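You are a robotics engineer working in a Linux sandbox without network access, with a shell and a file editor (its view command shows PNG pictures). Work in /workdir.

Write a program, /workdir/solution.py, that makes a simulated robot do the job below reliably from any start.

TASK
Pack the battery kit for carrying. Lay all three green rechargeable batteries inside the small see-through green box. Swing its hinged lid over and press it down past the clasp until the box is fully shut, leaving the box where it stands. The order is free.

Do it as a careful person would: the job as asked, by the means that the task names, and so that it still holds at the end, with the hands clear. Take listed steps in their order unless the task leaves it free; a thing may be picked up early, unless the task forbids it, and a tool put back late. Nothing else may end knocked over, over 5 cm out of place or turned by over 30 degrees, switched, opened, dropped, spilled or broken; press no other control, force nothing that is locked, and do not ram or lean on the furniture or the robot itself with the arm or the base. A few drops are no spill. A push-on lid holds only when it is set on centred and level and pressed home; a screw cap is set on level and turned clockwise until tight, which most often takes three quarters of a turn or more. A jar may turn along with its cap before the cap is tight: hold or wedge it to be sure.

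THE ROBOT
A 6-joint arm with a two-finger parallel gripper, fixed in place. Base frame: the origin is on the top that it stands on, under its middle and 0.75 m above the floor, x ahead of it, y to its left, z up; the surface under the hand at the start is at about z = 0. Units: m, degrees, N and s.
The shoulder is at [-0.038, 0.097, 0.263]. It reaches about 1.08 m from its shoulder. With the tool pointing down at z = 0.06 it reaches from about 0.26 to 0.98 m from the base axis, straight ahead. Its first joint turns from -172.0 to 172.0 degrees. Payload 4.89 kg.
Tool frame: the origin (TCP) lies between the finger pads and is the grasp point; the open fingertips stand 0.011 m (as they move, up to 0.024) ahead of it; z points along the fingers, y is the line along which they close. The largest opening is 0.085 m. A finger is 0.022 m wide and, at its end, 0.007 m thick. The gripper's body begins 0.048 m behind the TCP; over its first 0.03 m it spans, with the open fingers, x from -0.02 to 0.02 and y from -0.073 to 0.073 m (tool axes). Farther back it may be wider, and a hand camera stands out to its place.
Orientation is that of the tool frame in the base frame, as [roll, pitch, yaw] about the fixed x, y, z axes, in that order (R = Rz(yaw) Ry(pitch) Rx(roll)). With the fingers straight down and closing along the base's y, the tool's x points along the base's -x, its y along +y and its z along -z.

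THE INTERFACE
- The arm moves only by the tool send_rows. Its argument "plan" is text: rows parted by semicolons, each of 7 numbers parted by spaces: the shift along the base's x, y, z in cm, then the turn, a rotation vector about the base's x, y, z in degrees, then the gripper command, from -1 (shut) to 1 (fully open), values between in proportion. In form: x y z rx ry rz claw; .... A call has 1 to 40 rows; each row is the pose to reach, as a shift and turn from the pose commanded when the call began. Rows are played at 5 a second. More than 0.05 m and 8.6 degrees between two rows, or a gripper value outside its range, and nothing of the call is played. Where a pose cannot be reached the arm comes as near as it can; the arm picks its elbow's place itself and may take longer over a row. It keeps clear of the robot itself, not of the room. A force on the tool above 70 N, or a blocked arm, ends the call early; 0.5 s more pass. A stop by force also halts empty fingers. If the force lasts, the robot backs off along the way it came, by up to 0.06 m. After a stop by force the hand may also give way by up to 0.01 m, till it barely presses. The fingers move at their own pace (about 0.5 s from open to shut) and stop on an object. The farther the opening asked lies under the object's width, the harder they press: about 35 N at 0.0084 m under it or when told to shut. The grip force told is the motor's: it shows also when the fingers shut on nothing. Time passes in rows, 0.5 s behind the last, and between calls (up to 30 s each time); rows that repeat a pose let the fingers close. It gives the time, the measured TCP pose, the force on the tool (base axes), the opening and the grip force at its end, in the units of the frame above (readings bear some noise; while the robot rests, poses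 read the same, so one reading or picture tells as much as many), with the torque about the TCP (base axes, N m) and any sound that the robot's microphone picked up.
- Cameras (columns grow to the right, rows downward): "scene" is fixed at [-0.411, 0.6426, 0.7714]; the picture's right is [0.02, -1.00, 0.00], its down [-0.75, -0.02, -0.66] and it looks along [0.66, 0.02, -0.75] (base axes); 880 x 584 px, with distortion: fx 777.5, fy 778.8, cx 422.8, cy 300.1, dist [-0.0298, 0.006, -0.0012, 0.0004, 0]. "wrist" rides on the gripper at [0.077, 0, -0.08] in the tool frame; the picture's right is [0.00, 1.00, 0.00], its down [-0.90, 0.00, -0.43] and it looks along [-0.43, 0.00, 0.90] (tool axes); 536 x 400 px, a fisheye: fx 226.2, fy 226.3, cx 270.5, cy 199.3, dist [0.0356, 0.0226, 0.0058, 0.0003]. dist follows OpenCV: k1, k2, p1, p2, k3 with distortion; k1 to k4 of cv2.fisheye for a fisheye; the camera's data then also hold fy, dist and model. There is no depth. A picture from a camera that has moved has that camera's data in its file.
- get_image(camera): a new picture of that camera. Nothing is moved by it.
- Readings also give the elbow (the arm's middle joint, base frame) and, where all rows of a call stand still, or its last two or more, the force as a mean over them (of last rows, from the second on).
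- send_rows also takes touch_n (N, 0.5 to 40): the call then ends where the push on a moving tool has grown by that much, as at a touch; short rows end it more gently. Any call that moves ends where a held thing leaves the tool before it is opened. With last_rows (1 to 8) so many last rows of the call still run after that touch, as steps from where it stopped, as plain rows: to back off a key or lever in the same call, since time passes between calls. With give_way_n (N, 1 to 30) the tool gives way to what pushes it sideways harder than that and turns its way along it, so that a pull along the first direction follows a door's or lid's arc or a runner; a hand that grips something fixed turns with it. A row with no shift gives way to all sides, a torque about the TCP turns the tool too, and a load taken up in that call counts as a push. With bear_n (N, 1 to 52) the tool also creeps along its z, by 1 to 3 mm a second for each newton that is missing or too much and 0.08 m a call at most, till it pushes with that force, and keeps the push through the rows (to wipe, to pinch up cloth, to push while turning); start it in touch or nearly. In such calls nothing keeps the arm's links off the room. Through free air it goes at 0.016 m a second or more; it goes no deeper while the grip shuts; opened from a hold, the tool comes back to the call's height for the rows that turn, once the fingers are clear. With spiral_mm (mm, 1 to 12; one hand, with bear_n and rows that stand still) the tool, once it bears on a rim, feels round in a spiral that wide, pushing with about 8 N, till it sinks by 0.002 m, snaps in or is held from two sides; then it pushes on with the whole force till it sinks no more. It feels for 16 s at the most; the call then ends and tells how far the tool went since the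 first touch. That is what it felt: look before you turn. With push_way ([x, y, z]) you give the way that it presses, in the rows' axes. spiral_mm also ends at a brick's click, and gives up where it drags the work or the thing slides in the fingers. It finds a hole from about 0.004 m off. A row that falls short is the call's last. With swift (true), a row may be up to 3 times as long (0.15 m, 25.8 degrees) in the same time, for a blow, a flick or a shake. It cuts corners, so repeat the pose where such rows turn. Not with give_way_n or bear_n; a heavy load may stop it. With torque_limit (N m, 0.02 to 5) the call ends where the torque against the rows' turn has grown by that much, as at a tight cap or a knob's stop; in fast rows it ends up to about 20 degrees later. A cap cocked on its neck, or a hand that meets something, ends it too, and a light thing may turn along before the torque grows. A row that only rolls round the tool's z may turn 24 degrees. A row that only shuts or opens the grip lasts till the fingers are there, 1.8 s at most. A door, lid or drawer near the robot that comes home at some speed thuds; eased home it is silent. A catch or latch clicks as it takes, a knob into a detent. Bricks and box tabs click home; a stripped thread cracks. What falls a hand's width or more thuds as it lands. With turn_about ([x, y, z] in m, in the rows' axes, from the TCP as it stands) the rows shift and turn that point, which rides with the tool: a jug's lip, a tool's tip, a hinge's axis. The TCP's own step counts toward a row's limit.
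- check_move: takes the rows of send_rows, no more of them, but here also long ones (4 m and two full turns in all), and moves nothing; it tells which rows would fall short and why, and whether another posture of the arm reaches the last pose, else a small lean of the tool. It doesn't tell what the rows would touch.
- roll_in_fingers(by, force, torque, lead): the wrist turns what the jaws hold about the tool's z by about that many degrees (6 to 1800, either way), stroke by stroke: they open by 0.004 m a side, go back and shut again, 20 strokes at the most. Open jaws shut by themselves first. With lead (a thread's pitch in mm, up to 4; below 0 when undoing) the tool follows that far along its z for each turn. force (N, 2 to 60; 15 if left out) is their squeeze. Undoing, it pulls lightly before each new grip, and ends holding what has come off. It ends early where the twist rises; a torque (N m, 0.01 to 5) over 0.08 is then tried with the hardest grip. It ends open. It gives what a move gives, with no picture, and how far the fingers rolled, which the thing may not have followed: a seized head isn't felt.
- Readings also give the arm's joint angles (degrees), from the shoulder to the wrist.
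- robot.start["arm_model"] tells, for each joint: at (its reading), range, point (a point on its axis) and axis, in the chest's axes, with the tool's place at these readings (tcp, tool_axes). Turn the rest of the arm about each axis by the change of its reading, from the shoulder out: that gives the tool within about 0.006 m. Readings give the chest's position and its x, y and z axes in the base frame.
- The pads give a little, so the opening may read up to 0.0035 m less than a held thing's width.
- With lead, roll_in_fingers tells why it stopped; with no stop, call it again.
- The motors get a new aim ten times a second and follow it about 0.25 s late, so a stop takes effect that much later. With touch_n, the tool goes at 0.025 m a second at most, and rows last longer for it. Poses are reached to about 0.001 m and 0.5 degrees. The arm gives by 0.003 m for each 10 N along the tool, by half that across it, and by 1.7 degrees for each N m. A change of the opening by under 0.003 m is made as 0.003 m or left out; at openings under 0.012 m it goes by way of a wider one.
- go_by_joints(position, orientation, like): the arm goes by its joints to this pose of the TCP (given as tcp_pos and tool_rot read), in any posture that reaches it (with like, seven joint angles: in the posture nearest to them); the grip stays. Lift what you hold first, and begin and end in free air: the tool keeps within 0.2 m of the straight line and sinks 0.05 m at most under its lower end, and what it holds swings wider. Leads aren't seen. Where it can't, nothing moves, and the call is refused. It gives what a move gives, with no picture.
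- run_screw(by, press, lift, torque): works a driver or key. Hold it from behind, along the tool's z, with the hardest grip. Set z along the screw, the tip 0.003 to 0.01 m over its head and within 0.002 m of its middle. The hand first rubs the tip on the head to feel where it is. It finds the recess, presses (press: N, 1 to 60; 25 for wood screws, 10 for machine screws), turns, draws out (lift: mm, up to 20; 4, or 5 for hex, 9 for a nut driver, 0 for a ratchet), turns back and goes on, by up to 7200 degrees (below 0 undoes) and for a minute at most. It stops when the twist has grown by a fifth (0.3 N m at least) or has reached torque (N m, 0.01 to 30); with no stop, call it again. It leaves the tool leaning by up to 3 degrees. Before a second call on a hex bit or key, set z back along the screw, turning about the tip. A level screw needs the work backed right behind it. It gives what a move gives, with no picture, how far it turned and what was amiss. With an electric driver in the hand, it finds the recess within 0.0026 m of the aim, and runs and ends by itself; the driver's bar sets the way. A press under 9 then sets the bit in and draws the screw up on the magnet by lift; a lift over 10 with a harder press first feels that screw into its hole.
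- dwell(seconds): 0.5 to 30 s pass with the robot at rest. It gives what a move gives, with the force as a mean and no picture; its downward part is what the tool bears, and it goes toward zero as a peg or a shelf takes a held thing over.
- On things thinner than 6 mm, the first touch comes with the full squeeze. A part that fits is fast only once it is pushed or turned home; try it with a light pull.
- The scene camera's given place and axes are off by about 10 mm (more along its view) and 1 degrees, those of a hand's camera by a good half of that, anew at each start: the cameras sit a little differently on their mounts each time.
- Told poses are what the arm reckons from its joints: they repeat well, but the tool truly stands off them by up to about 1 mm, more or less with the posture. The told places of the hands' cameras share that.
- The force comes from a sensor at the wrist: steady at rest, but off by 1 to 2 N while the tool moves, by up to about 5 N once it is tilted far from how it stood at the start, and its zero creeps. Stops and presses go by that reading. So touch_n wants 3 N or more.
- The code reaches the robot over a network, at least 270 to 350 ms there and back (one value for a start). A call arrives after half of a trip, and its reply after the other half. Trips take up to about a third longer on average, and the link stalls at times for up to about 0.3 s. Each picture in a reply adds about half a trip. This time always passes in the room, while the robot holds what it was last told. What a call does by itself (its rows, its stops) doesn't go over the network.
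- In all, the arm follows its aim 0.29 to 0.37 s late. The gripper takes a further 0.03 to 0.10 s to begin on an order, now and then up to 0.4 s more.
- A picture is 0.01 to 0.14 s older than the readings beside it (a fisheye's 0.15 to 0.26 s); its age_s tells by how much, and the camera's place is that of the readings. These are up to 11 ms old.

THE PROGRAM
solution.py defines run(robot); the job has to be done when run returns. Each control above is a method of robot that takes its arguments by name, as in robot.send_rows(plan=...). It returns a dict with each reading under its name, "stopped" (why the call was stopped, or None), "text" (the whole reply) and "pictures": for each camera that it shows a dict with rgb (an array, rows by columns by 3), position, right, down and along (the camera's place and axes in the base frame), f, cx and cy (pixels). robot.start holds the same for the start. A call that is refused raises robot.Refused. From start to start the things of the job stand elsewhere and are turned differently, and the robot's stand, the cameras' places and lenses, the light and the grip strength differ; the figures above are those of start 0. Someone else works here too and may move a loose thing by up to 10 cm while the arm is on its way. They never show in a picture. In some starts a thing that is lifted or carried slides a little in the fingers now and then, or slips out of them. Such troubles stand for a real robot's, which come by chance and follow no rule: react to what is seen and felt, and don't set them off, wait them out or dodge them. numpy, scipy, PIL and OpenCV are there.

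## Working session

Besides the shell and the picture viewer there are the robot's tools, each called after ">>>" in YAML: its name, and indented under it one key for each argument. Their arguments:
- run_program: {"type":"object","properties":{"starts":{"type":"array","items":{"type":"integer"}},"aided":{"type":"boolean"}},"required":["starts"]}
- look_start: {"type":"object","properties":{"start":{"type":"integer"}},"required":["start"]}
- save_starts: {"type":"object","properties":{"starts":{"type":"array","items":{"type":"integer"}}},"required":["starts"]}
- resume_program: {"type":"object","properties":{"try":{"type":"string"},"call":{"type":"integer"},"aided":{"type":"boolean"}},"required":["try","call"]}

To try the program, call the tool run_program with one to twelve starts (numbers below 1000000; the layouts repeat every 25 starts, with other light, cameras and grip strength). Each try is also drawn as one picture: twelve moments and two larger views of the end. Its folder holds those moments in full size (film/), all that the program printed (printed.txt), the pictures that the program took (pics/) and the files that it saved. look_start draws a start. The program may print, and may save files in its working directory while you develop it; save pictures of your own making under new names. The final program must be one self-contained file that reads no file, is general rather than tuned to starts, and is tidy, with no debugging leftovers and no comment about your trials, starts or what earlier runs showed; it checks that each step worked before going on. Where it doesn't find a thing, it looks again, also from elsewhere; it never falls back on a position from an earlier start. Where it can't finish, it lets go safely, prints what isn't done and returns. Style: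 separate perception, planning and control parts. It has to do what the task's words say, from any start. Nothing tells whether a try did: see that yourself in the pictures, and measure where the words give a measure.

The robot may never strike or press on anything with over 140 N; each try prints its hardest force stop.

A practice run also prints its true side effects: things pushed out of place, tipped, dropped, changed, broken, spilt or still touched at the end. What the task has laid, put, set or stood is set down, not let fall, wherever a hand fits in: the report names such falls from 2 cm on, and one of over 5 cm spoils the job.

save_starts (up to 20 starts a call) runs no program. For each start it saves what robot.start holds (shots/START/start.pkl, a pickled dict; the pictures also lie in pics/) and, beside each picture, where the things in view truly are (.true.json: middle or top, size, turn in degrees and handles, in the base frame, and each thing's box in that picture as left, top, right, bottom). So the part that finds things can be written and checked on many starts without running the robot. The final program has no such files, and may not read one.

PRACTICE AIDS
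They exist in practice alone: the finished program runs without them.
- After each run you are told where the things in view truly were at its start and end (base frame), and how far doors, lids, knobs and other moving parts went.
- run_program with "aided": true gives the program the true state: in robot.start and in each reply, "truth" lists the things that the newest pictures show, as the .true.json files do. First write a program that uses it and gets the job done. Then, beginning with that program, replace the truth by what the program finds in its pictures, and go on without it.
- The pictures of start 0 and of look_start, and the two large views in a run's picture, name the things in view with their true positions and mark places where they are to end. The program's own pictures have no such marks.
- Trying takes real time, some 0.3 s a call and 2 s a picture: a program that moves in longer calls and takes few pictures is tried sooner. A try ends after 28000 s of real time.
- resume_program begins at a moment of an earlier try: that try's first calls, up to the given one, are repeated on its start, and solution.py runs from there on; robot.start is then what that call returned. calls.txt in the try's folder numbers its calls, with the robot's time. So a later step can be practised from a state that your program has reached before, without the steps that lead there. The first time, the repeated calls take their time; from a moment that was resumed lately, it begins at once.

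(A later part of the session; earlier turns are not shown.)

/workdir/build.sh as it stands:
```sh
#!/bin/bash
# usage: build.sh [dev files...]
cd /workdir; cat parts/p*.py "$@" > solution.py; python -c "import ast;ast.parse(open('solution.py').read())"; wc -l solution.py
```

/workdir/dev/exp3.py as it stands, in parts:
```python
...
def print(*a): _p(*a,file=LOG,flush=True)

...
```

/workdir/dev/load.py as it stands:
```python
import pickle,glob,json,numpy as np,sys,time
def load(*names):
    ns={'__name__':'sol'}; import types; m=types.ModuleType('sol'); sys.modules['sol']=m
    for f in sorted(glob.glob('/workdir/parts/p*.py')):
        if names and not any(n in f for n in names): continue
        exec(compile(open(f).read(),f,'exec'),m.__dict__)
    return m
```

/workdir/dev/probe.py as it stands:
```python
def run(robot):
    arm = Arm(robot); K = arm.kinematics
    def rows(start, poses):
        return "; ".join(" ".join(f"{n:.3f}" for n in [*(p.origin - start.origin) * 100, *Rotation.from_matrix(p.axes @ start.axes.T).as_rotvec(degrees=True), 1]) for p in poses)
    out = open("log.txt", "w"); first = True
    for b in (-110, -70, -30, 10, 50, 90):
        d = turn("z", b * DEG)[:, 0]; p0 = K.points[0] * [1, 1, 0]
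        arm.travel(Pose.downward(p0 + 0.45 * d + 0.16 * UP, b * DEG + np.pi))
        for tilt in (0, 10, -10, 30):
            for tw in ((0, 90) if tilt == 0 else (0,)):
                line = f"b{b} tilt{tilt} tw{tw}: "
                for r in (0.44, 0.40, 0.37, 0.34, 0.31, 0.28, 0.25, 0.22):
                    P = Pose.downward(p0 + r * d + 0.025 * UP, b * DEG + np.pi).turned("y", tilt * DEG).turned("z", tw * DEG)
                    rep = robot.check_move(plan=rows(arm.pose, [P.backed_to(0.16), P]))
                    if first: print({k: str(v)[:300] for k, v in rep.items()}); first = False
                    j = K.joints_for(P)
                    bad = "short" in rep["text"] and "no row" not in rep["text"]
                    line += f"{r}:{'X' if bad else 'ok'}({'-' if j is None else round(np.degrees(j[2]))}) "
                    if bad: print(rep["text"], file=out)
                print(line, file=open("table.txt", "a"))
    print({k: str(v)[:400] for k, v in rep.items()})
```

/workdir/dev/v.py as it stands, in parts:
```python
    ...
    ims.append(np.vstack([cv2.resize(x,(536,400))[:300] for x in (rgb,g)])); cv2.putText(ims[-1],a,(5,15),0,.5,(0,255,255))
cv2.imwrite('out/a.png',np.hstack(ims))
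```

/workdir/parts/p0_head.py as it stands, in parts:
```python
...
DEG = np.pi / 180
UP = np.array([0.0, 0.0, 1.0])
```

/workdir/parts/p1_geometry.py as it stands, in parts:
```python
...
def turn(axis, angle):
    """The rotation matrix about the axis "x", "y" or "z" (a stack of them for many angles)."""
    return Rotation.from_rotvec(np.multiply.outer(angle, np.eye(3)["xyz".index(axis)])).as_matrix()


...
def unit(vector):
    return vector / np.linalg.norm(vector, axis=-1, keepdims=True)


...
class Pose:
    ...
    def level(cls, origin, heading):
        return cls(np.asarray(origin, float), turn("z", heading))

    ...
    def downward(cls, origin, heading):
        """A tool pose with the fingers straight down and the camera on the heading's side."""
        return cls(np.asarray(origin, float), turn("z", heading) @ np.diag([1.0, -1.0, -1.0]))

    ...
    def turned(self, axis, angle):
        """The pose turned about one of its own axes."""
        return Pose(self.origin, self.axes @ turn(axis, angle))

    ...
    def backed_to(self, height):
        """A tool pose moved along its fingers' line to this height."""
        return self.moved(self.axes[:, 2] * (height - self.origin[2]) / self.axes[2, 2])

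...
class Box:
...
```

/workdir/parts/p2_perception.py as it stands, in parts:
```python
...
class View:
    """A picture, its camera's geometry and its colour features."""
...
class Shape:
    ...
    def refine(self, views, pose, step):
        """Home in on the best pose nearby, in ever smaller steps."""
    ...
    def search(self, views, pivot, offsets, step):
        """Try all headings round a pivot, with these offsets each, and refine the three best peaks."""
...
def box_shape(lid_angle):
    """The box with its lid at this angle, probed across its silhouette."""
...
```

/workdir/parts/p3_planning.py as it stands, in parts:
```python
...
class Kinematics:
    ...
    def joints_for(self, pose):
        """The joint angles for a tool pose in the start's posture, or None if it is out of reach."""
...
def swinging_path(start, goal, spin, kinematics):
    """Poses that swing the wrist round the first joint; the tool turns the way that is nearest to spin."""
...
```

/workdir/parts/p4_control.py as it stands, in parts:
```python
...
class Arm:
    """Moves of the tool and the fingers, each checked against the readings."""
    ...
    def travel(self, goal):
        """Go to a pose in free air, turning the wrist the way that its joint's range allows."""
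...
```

```bash
cd /workdir && python - <<'E'
import cv2,numpy as np
a=[cv2.resize(cv2.imread(f'shots/{s}/pics/000_scene.png'),(600,400)) for s in (17,0,3,15)]
cv2.imwrite('out/a.png',np.clip(np.vstack([np.hstack(a[:2]),np.hstack(a[2:])]).astype(float)**.8*3.2,0,255).astype(np.uint8))
s=open('dev/probe.py').read()
s=s.replace("        arm.travel(Pose.downward(p0 + 0.45 * d + 0.16 * UP, b * DEG + np.pi))\n","        try: arm.travel(Pose.downward(p0 + 0.55 * d + 0.2 * UP, b * DEG + np.pi))\n        except Setback as e: print(b, e, arm.reading['text'][:300]); continue\n").replace("(-110, -70, -30, 10, 50, 90)","(-95, -80, -50, -10, 30, 70)")
open('dev/probe.py','w').write(s)
E
./build.sh dev/probe.py
```

```text
1351 solution.py
```

View /workdir/out/a.png

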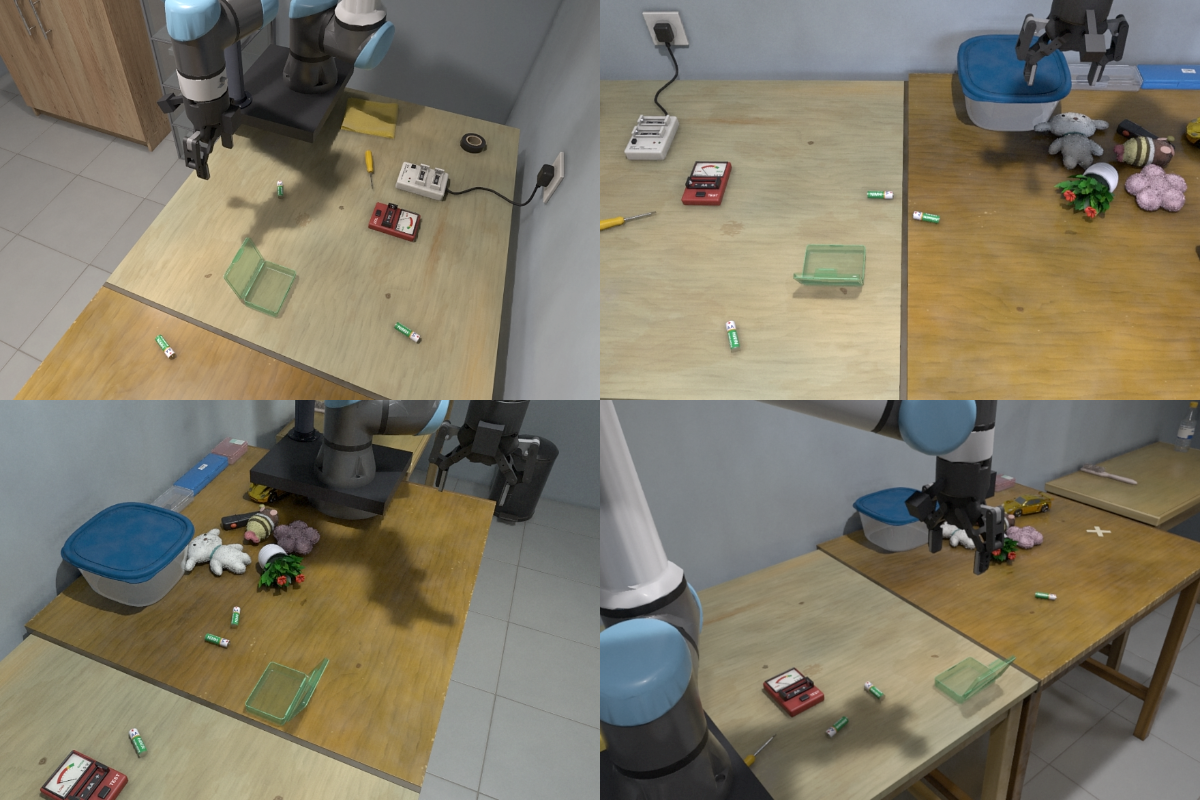

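>>> run_program:
  starts: [17]
  aided: true

```text
start 17: the program ran to its end; ended at 96 s after 246 calls; force stops 0; side effects: none; picture: runs/012_start17/film.png
truly, at the start (base frame, m): rechargeable battery middle [0.076, -0.787, 0.007], turned -25.0 degrees; green box top [0.207, -0.6, 0.002], turned 90.0 degrees; rechargeable battery middle [0.484, -0.584, 0.007], turned -15.0 degrees; rechargeable battery middle [0.115, -0.339, 0.007], turned 115.0 degrees; green box lid middle [0.149, -0.6, 0.055], turned to 115.0 degrees (shut 0.0, open 115.0); green box middle [0.207, -0.6, 0.011], turned 90.0 degrees; test button middle [0.357, -0.33, 0.021], slid to -0.0 (shut 0.0, open 0.003); battery tester middle [0.397, -0.33, 0.016], turned -90.0 degrees
truly, at the end (base frame, m): rechargeable battery middle [0.076, -0.787, 0.007], turned -25.0 degrees; green box top [0.207, -0.6, 0.002], turned 90.0 degrees; rechargeable battery middle [0.484, -0.584, 0.007], turned -15.0 degrees; rechargeable battery middle [0.115, -0.339, 0.007], turned 115.0 degrees; green box lid middle [0.149, -0.6, 0.055], turned to 115.0 degrees (shut 0.0, open 115.0)
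truly, parts that move: green box lid turns from 0 (shut) to 115 (open) degrees: 115 at the start, 115 to 115 on the way, 115 at the end; test button slides from 0 (shut) to 3 (open) mm: -0 at the start, -0 to -0 on the way, -0 at the end; charger switch slides from 0 (shut) to 14 (open) mm: 0 at the start, 0 to 0 on the way, 0 at the end
{'stopped': 'None', 'text': "would fall short: row 2 (row 2: the arm would meet the robot's body; short by 0.059 m and 0.0 degrees; no clear posture reaches the last pose from here; it does with the tool turned by [1.0, 15.0, 0.0] degrees about the base axes)", 'would fall short': "row 2 (row 2: the arm would meet the robot's body; short by 0.059 m and 0.0 degrees; no clear posture reaches the last pose from here; it does with the tool turned by [1.0, 15.0, 0.0] degrees about the base axes)", 'truth': "[{'name': 'rechargeable battery', 'centre': [0.076, -0.787, 0.007], 'size': [0.05, 0.014, 0.014], 'yaw': -25.0, 'tilt': 0, 'foot_top_z': [0.0, 0.014]}, {'name': 'green box', 'top': [0.207, -0.6, 0.002], 'size': [0.095, 0.064], 'yaw': 90.0}, {'name': 'rechargeable battery', 'centre': [0.484, -0.584, ", 'pictures': '{}'}
{'stopped': 'None', 'text': 'every row is in reach', 'every row is in reach': '', 'truth': "[{'name': 'rechargeable battery', 'centre': [0.076, -0.787, 0.007], 'size': [0.05, 0.014, 0.014], 'yaw': -25.0, 'tilt': 0, 'foot_top_z': [0.0, 0.014]}, {'name': 'green box', 'top': [0.207, -0.6, 0.002], 'size': [0.095, 0.064], 'yaw': 90.0}, {'name': 'rechargeable battery', 'centre': [0.484, -0.584, 0.007], 'size': [0.05, 0.014, 0.014], 'yaw': -15.0, 'tilt': 0, 'foot_top_z': [0.0, 0.014]}, {'name':", 'pictures': '{}'}
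```

```bash
cd /workdir && cat runs/012_start17/table.txt; sed 's/short by.*//; s/[0-9]//g' runs/012_start17/log.txt | sort | uniq -c
```

```text
b-95 tilt0 tw0: 0.44:X(134) 0.4:X(141) 0.37:X(145) 0.34:X(150) 0.31:X(155) 0.28:X(-) 0.25:X(-) 0.22:X(-) 
b-95 tilt0 tw90: 0.44:X(134) 0.4:X(141) 0.37:X(145) 0.34:X(150) 0.31:X(155) 0.28:X(-) 0.25:X(-) 0.22:X(-) 
b-95 tilt10 tw0: 0.44:X(127) 0.4:X(134) 0.37:X(138) 0.34:X(143) 0.31:X(148) 0.28:X(153) 0.25:X(158) 0.22:X(-) 
b-95 tilt-10 tw0: 0.44:X(141) 0.4:X(147) 0.37:X(152) 0.34:X(157) 0.31:X(-) 0.28:X(-) 0.25:X(-) 0.22:X(-) 
b-95 tilt30 tw0: 0.44:ok(112) 0.4:ok(119) 0.37:X(124) 0.34:X(129) 0.31:X(134) 0.28:X(139) 0.25:X(143) 0.22:X(148) 
b-80 tilt0 tw0: 0.44:ok(134) 0.4:ok(141) 0.37:ok(145) 0.34:ok(150) 0.31:ok(155) 0.28:X(-) 0.25:X(-) 0.22:X(-) 
b-80 tilt0 tw90: 0.44:ok(134) 0.4:ok(141) 0.37:ok(145) 0.34:ok(150) 0.31:ok(155) 0.28:X(-) 0.25:X(-) 0.22:X(-) 
b-80 tilt10 tw0: 0.44:ok(127) 0.4:ok(134) 0.37:ok(138) 0.34:ok(143) 0.31:ok(148) 0.28:ok(153) 0.25:ok(158) 0.22:X(-) 
b-80 tilt-10 tw0: 0.44:ok(141) 0.4:ok(147) 0.37:ok(152) 0.34:ok(157) 0.31:X(-) 0.28:X(-) 0.25:X(-) 0.22:X(-) 
b-80 tilt30 tw0: 0.44:ok(112) 0.4:ok(119) 0.37:ok(124) 0.34:ok(129) 0.31:ok(134) 0.28:ok(139) 0.25:ok(143) 0.22:ok(148) 
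b-50 tilt0 tw0: 0.44:ok(134) 0.4:ok(141) 0.37:ok(145) 0.34:ok(150) 0.31:ok(155) 0.28:X(-) 0.25:X(-) 0.22:X(-) 
b-50 tilt0 tw90: 0.44:ok(134) 0.4:ok(141) 0.37:ok(145) 0.34:ok(150) 0.31:ok(155) 0.28:X(-) 0.25:X(-) 0.22:X(-) 
b-50 tilt10 tw0: 0.44:ok(127) 0.4:ok(134) 0.37:ok(138) 0.34:ok(143) 0.31:ok(148) 0.28:ok(153) 0.25:ok(158) 0.22:X(-) 
b-50 tilt-10 tw0: 0.44:ok(141) 0.4:ok(147) 0.37:ok(152) 0.34:ok(157) 0.31:X(-) 0.28:X(-) 0.25:X(-) 0.22:X(-) 
b-50 tilt30 tw0: 0.44:ok(112) 0.4:ok(119) 0.37:ok(124) 0.34:ok(129) 0.31:ok(134) 0.28:ok(139) 0.25:ok(143) 0.22:ok(148) 
b-10 tilt0 tw0: 0.44:ok(134) 0.4:ok(141) 0.37:ok(145) 0.34:ok(150) 0.31:ok(155) 0.28:X(-) 0.25:X(-) 0.22:X(-) 
b-10 tilt0 tw90: 0.44:ok(134) 0.4:ok(141) 0.37:ok(145) 0.34:ok(150) 0.31:ok(155) 0.28:X(-) 0.25:X(-) 0.22:X(-) 
b-10 tilt10 tw0: 0.44:ok(127) 0.4:ok(134) 0.37:ok(138) 0.34:ok(143) 0.31:ok(148) 0.28:ok(153) 0.25:ok(158) 0.22:X(-) 
b-10 tilt-10 tw0: 0.44:ok(141) 0.4:ok(147) 0.37:ok(152) 0.34:ok(157) 0.31:X(-) 0.28:X(-) 0.25:X(-) 0.22:X(-) 
b-10 tilt30 tw0: 0.44:ok(112) 0.4:ok(119) 0.37:ok(124) 0.34:ok(129) 0.31:ok(134) 0.28:ok(139) 0.25:ok(143) 0.22:ok(148) 
b30 tilt0 tw0: 0.44:ok(134) 0.4:ok(141) 0.37:ok(145) 0.34:ok(150) 0.31:ok(155) 0.28:X(-) 0.25:X(-) 0.22:X(-) 
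b30 tilt0 tw90: 0.44:ok(134) 0.4:ok(141) 0.37:ok(145) 0.34:ok(150) 0.31:ok(155) 0.28:X(-) 0.25:X(-) 0.22:X(-) 
b30 tilt10 tw0: 0.44:ok(127) 0.4:ok(134) 0.37:ok(138) 0.34:ok(143) 0.31:ok(148) 0.28:ok(153) 0.25:ok(158) 0.22:X(-) 
b30 tilt-10 tw0: 0.44:ok(141) 0.4:ok(147) 0.37:ok(152) 0.34:ok(157) 0.31:X(-) 0.28:X(-) 0.25:X(-) 0.22:X(-) 
b30 tilt30 tw0: 0.44:ok(112) 0.4:ok(119) 0.37:ok(124) 0.34:ok(129) 0.31:ok(134) 0.28:ok(139) 0.25:ok(143) 0.22:ok(148) 
b70 tilt0 tw0: 0.44:ok(134) 0.4:ok(141) 0.37:ok(145) 0.34:ok(150) 0.31:ok(155) 0.28:X(-) 0.25:X(-) 0.22:X(-) 
b70 tilt0 tw90: 0.44:ok(134) 0.4:ok(141) 0.37:ok(145) 0.34:ok(150) 0.31:ok(155) 0.28:X(-) 0.25:X(-) 0.22:X(-) 
b70 tilt10 tw0: 0.44:ok(127) 0.4:ok(134) 0.37:ok(138) 0.34:ok(143) 0.31:ok(148) 0.28:ok(153) 0.25:ok(158) 0.22:X(-) 
b70 tilt-10 tw0: 0.44:ok(141) 0.4:ok(147) 0.37:ok(152) 0.34:ok(157) 0.31:X(-) 0.28:X(-) 0.25:X(-) 0.22:X(-) 
b70 tilt30 tw0: 0.44:ok(112) 0.4:ok(119) 0.37:ok(124) 0.34:ok(129) 0.31:ok(134) 0.28:ok(139) 0.25:ok(143) 0.22:ok(148) 
     40 would fall short: row  (row : the arm would meet the robot's body; 
     53 would fall short: row ,  (row : the arm would meet the robot's body; 
```

```bash
cd /workdir && cat > dev/probe.py <<'E'


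def run(robot):
    arm = Arm(robot); K = arm.kinematics
    def rows(start, poses):
        return "; ".join(" ".join(f"{n:.3f}" for n in [*(p.origin - start.origin) * 100, *Rotation.from_matrix(p.axes @ start.axes.T).as_rotvec(degrees=True), 1]) for p in poses)
    import time
    def P(b, j7, r=0.55): return Pose.downward(K.points[0] * [1, 1, 0] + r * turn("z", b * DEG)[:, 0] + 0.2 * UP, (b - 14 + 180 - j7) * DEG)
    arm.travel(P(-60, -160)); print(arm.reading["joint angles"])
    for goal in (P(-60, 160), P(20, 160, 0.9), P(-20, 60).turned("y", 0.5), P(-100, 160)):
        j = K.joints_for(goal); now = np.radians(arm.reading["joint angles"]); spin = (j[0] - now[0]) - (j[-1] - now[-1])
        path = swinging_path(arm.pose, goal, spin, K)
        for k in (2, 4, 8):
            t = time.time()
            try: print(round(spin / DEG), len(path), k, robot.check_move(plan=rows(arm.pose, path[k - 1::k] + [goal, goal.backed_to(0.03)]))["text"][:110], round(time.time() - t, 2))
            except robot.Refused as e: print("refused", str(e)[:200])
E
./build.sh dev/probe.py
```

```text
1343 solution.py
```

>>> run_program:
  starts: [17]
  aided: true

```text
start 17: the program crashed; ended at 4 s after 4 calls; force stops 0; side effects: none; picture: runs/013_start17/film.png
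truly, at the start (base frame, m): rechargeable battery middle [0.076, -0.787, 0.007], turned -25.0 degrees; green box top [0.207, -0.6, 0.002], turned 90.0 degrees; rechargeable battery middle [0.484, -0.584, 0.007], turned -15.0 degrees; rechargeable battery middle [0.115, -0.339, 0.007], turned 115.0 degrees; green box lid middle [0.149, -0.6, 0.055], turned to 115.0 degrees (shut 0.0, open 115.0); green box middle [0.207, -0.6, 0.011], turned 90.0 degrees; test button middle [0.357, -0.33, 0.021], slid to -0.0 (shut 0.0, open 0.003); battery tester middle [0.397, -0.33, 0.016], turned -90.0 degrees
truly, at the end (base frame, m): rechargeable battery middle [0.076, -0.787, 0.007], turned -25.0 degrees; green box top [0.207, -0.6, 0.002], turned 90.0 degrees; rechargeable battery middle [0.484, -0.584, 0.007], turned -15.0 degrees; rechargeable battery middle [0.115, -0.339, 0.007], turned 115.0 degrees; green box lid middle [0.149, -0.6, 0.055], turned to 115.0 degrees (shut 0.0, open 115.0); test button middle [0.357, -0.33, 0.021], slid to -0.0 (shut 0.0, open 0.003); battery tester middle [0.397, -0.33, 0.016], turned -90.0 degrees; green box middle [0.207, -0.6, 0.011], turned 90.0 degrees; battery charger middle [0.43, -0.18, 0.02], turned -90.0 degrees; screwdriver middle [0.299, -0.187, 0.008], turned -70.0 degrees; charger switch middle [0.4, -0.156, 0.03], slid to 0.0 (shut 0.0, open 0.014)
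truly, parts that move: green box lid turns from 0 (shut) to 115 (open) degrees: 115 at the start, 115 to 115 on the way, 115 at the end; test button slides from 0 (shut) to 3 (open) mm: -0 at the start, -0 to -0 on the way, -0 at the end; charger switch slides from 0 (shut) to 14 (open) mm: 0 at the start, 0 to 0 on the way, 0 at the end
[-74.1, 15.9, 0.0, 110.1, 125.9, 90.1, -159.8]
-320 43 2 would fall short: row 13, 14, 15, 16, 17, 18, 19, 20, 21, 22, 23 (row 13: joint 6 at its end (1 is at the shou 0.59
-320 43 4 would fall short: row 7, 8, 9, 10, 11, 12 (row 7: joint 6 at its end (1 is at the shoulder); short by 0.002 m  0.53
-320 43 8 would fall short: row 4, 5, 6, 7 (row 4: joint 6 at its end (1 is at the shoulder); short by 0.002 m and 107.0 0.52
Traceback (most recent call last):
  File "solution.py", line 1338, in run
    j = K.joints_for(goal); now = np.radians(arm.reading["joint angles"]); spin = (j[0] - now[0]) - (j[-1] - now[-1])
                                                                                   ~^^^
TypeError: 'NoneType' object is not subscriptable
```

```bash
cd /workdir && python - <<'E'
s=open('dev/probe.py').read()
i=s.index("    def rows"); j=s.index("    import time")
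s=s[:i]+'''    def rows(start, poses):
        out, last = [], np.zeros(3)
        for p in poses:
            v = Rotation.from_matrix(p.axes @ start.axes.T).as_rotvec(degrees=True)
            last = min((v, v - 360 * unit(v + 1e-9)), key=lambda w: np.linalg.norm(w - last))
            out.append(" ".join(f"{n:.3f}" for n in [*(p.origin - start.origin) * 100, *last, 1]))
        return "; ".join(out)
'''+s[j:]
s=s.replace("P(20, 160, 0.9)","P(-85, 165, 0.8), P(-60, 160).turned('y', 0.6), P(-60, 150).turned('x', 0.3)").replace("(2, 4, 8)","(2, 6)")
open('dev/probe.py','w').write(s)
E
./build.sh dev/probe.py
```

```text
1348 solution.py
```

>>> run_program:
  starts: [17]
  aided: true

```text
start 17: the program ran to its end; ended at 7 s after 13 calls; force stops 0; side effects: none; picture: runs/014_start17/film.png
truly, at the start (base frame, m): rechargeable battery middle [0.076, -0.787, 0.007], turned -25.0 degrees; green box top [0.207, -0.6, 0.002], turned 90.0 degrees; rechargeable battery middle [0.484, -0.584, 0.007], turned -15.0 degrees; rechargeable battery middle [0.115, -0.339, 0.007], turned 115.0 degrees; green box lid middle [0.149, -0.6, 0.055], turned to 115.0 degrees (shut 0.0, open 115.0); green box middle [0.207, -0.6, 0.011], turned 90.0 degrees; test button middle [0.357, -0.33, 0.021], slid to -0.0 (shut 0.0, open 0.003); battery tester middle [0.397, -0.33, 0.016], turned -90.0 degrees
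truly, at the end (base frame, m): rechargeable battery middle [0.076, -0.787, 0.007], turned -25.0 degrees; green box top [0.207, -0.6, 0.002], turned 90.0 degrees; rechargeable battery middle [0.484, -0.584, 0.007], turned -15.0 degrees; rechargeable battery middle [0.115, -0.339, 0.007], turned 115.0 degrees; green box lid middle [0.149, -0.6, 0.055], turned to 115.0 degrees (shut 0.0, open 115.0); test button middle [0.357, -0.33, 0.021], slid to -0.0 (shut 0.0, open 0.003); battery tester middle [0.397, -0.33, 0.016], turned -90.0 degrees; green box middle [0.207, -0.6, 0.011], turned 90.0 degrees; battery charger middle [0.43, -0.18, 0.02], turned -90.0 degrees; screwdriver middle [0.299, -0.187, 0.008], turned -70.0 degrees; charger switch middle [0.4, -0.156, 0.03], slid to 0.0 (shut 0.0, open 0.014)
truly, parts that move: green box lid turns from 0 (shut) to 115 (open) degrees: 115 at the start, 115 to 115 on the way, 115 at the end; test button slides from 0 (shut) to 3 (open) mm: -0 at the start, -0 to -0 on the way, -0 at the end; charger switch slides from 0 (shut) to 14 (open) mm: 0 at the start, 0 to 0 on the way, 0 at the end
[-74.0, 15.7, 0.0, 110.2, 126.1, 90.1, -159.8]
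-320 43 2 every row is in reach 0.49
-320 43 6 every row is in reach 0.32
-350 47 2 every row is in reach 0.51
-350 47 6 every row is in reach 0.4
-324 48 2 every row is in reach 0.34
-324 48 6 every row is in reach 1.23
-309 44 2 every row is in reach 0.46
-309 44 6 every row is in reach 0.43
-176 28 2 every row is in reach 0.4
-176 28 6 every row is in reach 0.38
-360 49 2 would fall short: row 23, 24, 25, 26 (row 23: the arm would meet the robot's body; short by 0.007 m and 7.0 de 1.87
-360 49 6 would fall short: row 8, 9, 10 (row 8: the arm would meet the robot's body; short by 0.023 m and 22.0 degrees; 1.3
```

```bash
cd /workdir && cat > dev/runs.py <<'E'
import re,glob,pickle,numpy as np
def parse(S,run):
    """list of (index, view, last reading, following log lines) for a traced run"""
    L=open(run+'/log.txt').read().splitlines(); mount=np.zeros(6); out=[]
    for l in L:
        m=re.search(r'calibrate_mount -> \[(.*?)\]',l)
        if m: mount=np.array(m.group(1).split(),float)/1e3
    for i,l in enumerate(L):
        m=re.search(r'pic (\d+) (\w+)',l)
        if m:
            d=pickle.load(open(f'{run}/{int(m.group(1)):02d}_{m.group(2)}.pkl','rb'))
            out.append((int(m.group(1)),S.View(d['pictures'][m.group(2)],mount if m.group(2)=='wrist' else np.zeros(6)),d['last'],L[i+1:i+4]))
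    return out
def box_of(S,line):
    m=re.search(r'Box\(P\((.*?),(.*?),.*? h(.*?) t.*lid(\d+)',line)
    return m and S.Box(S.Pose.level([float(m[1])/1e3,float(m[2])/1e3,0],np.radians(float(m[3]))),np.radians(float(m[4])))
E
cat > dev/t7.py <<'E'
from load import *; from runs import *
S=load(); A=np.radians([0,10,20,30,45,60,75,90,100,115])
op,sh=[],[]
for run in sorted(glob.glob('runs/009_*')+glob.glob('runs/010_*')):
    for n,v,last,L in parse(S,run):
        if L and 'track_box' in L[0]:
            b=box_of(S,L[0]); q=[S.box_shape(a).refine([v],b.pose,.003) for a in A]
            (op if b.lid_angle>1 else sh).append([f.quality for f in q])
np.set_printoptions(precision=2,suppress=True,linewidth=150)
for nm,Q,k in (('open',np.array(op),-1),('shut',np.array(sh),0)):
    print(nm,len(Q),'min',Q.min(0),'\n mean',Q.mean(0),'\n max lead',(Q-Q[:,[k]]).max(0))
E
python dev/t7.py
```

```text
open 127 min [0.55 0.31 0.33 0.31 0.33 0.42 0.5  0.53 0.53 0.8 ] 
 mean [0.61 0.44 0.47 0.42 0.4  0.49 0.56 0.57 0.56 0.84] 
 max lead [-0.17 -0.25 -0.28 -0.31 -0.38 -0.29 -0.24 -0.25 -0.24  0.  ]
shut 17 min [0.75 0.81 0.56 0.49 0.39 0.39 0.42 0.46 0.45 0.43] 
 mean [0.85 0.87 0.71 0.65 0.52 0.46 0.46 0.53 0.52 0.48] 
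 max lead [ 0.    0.14  0.05 -0.03 -0.14 -0.21 -0.25 -0.28 -0.3  -0.32]
```

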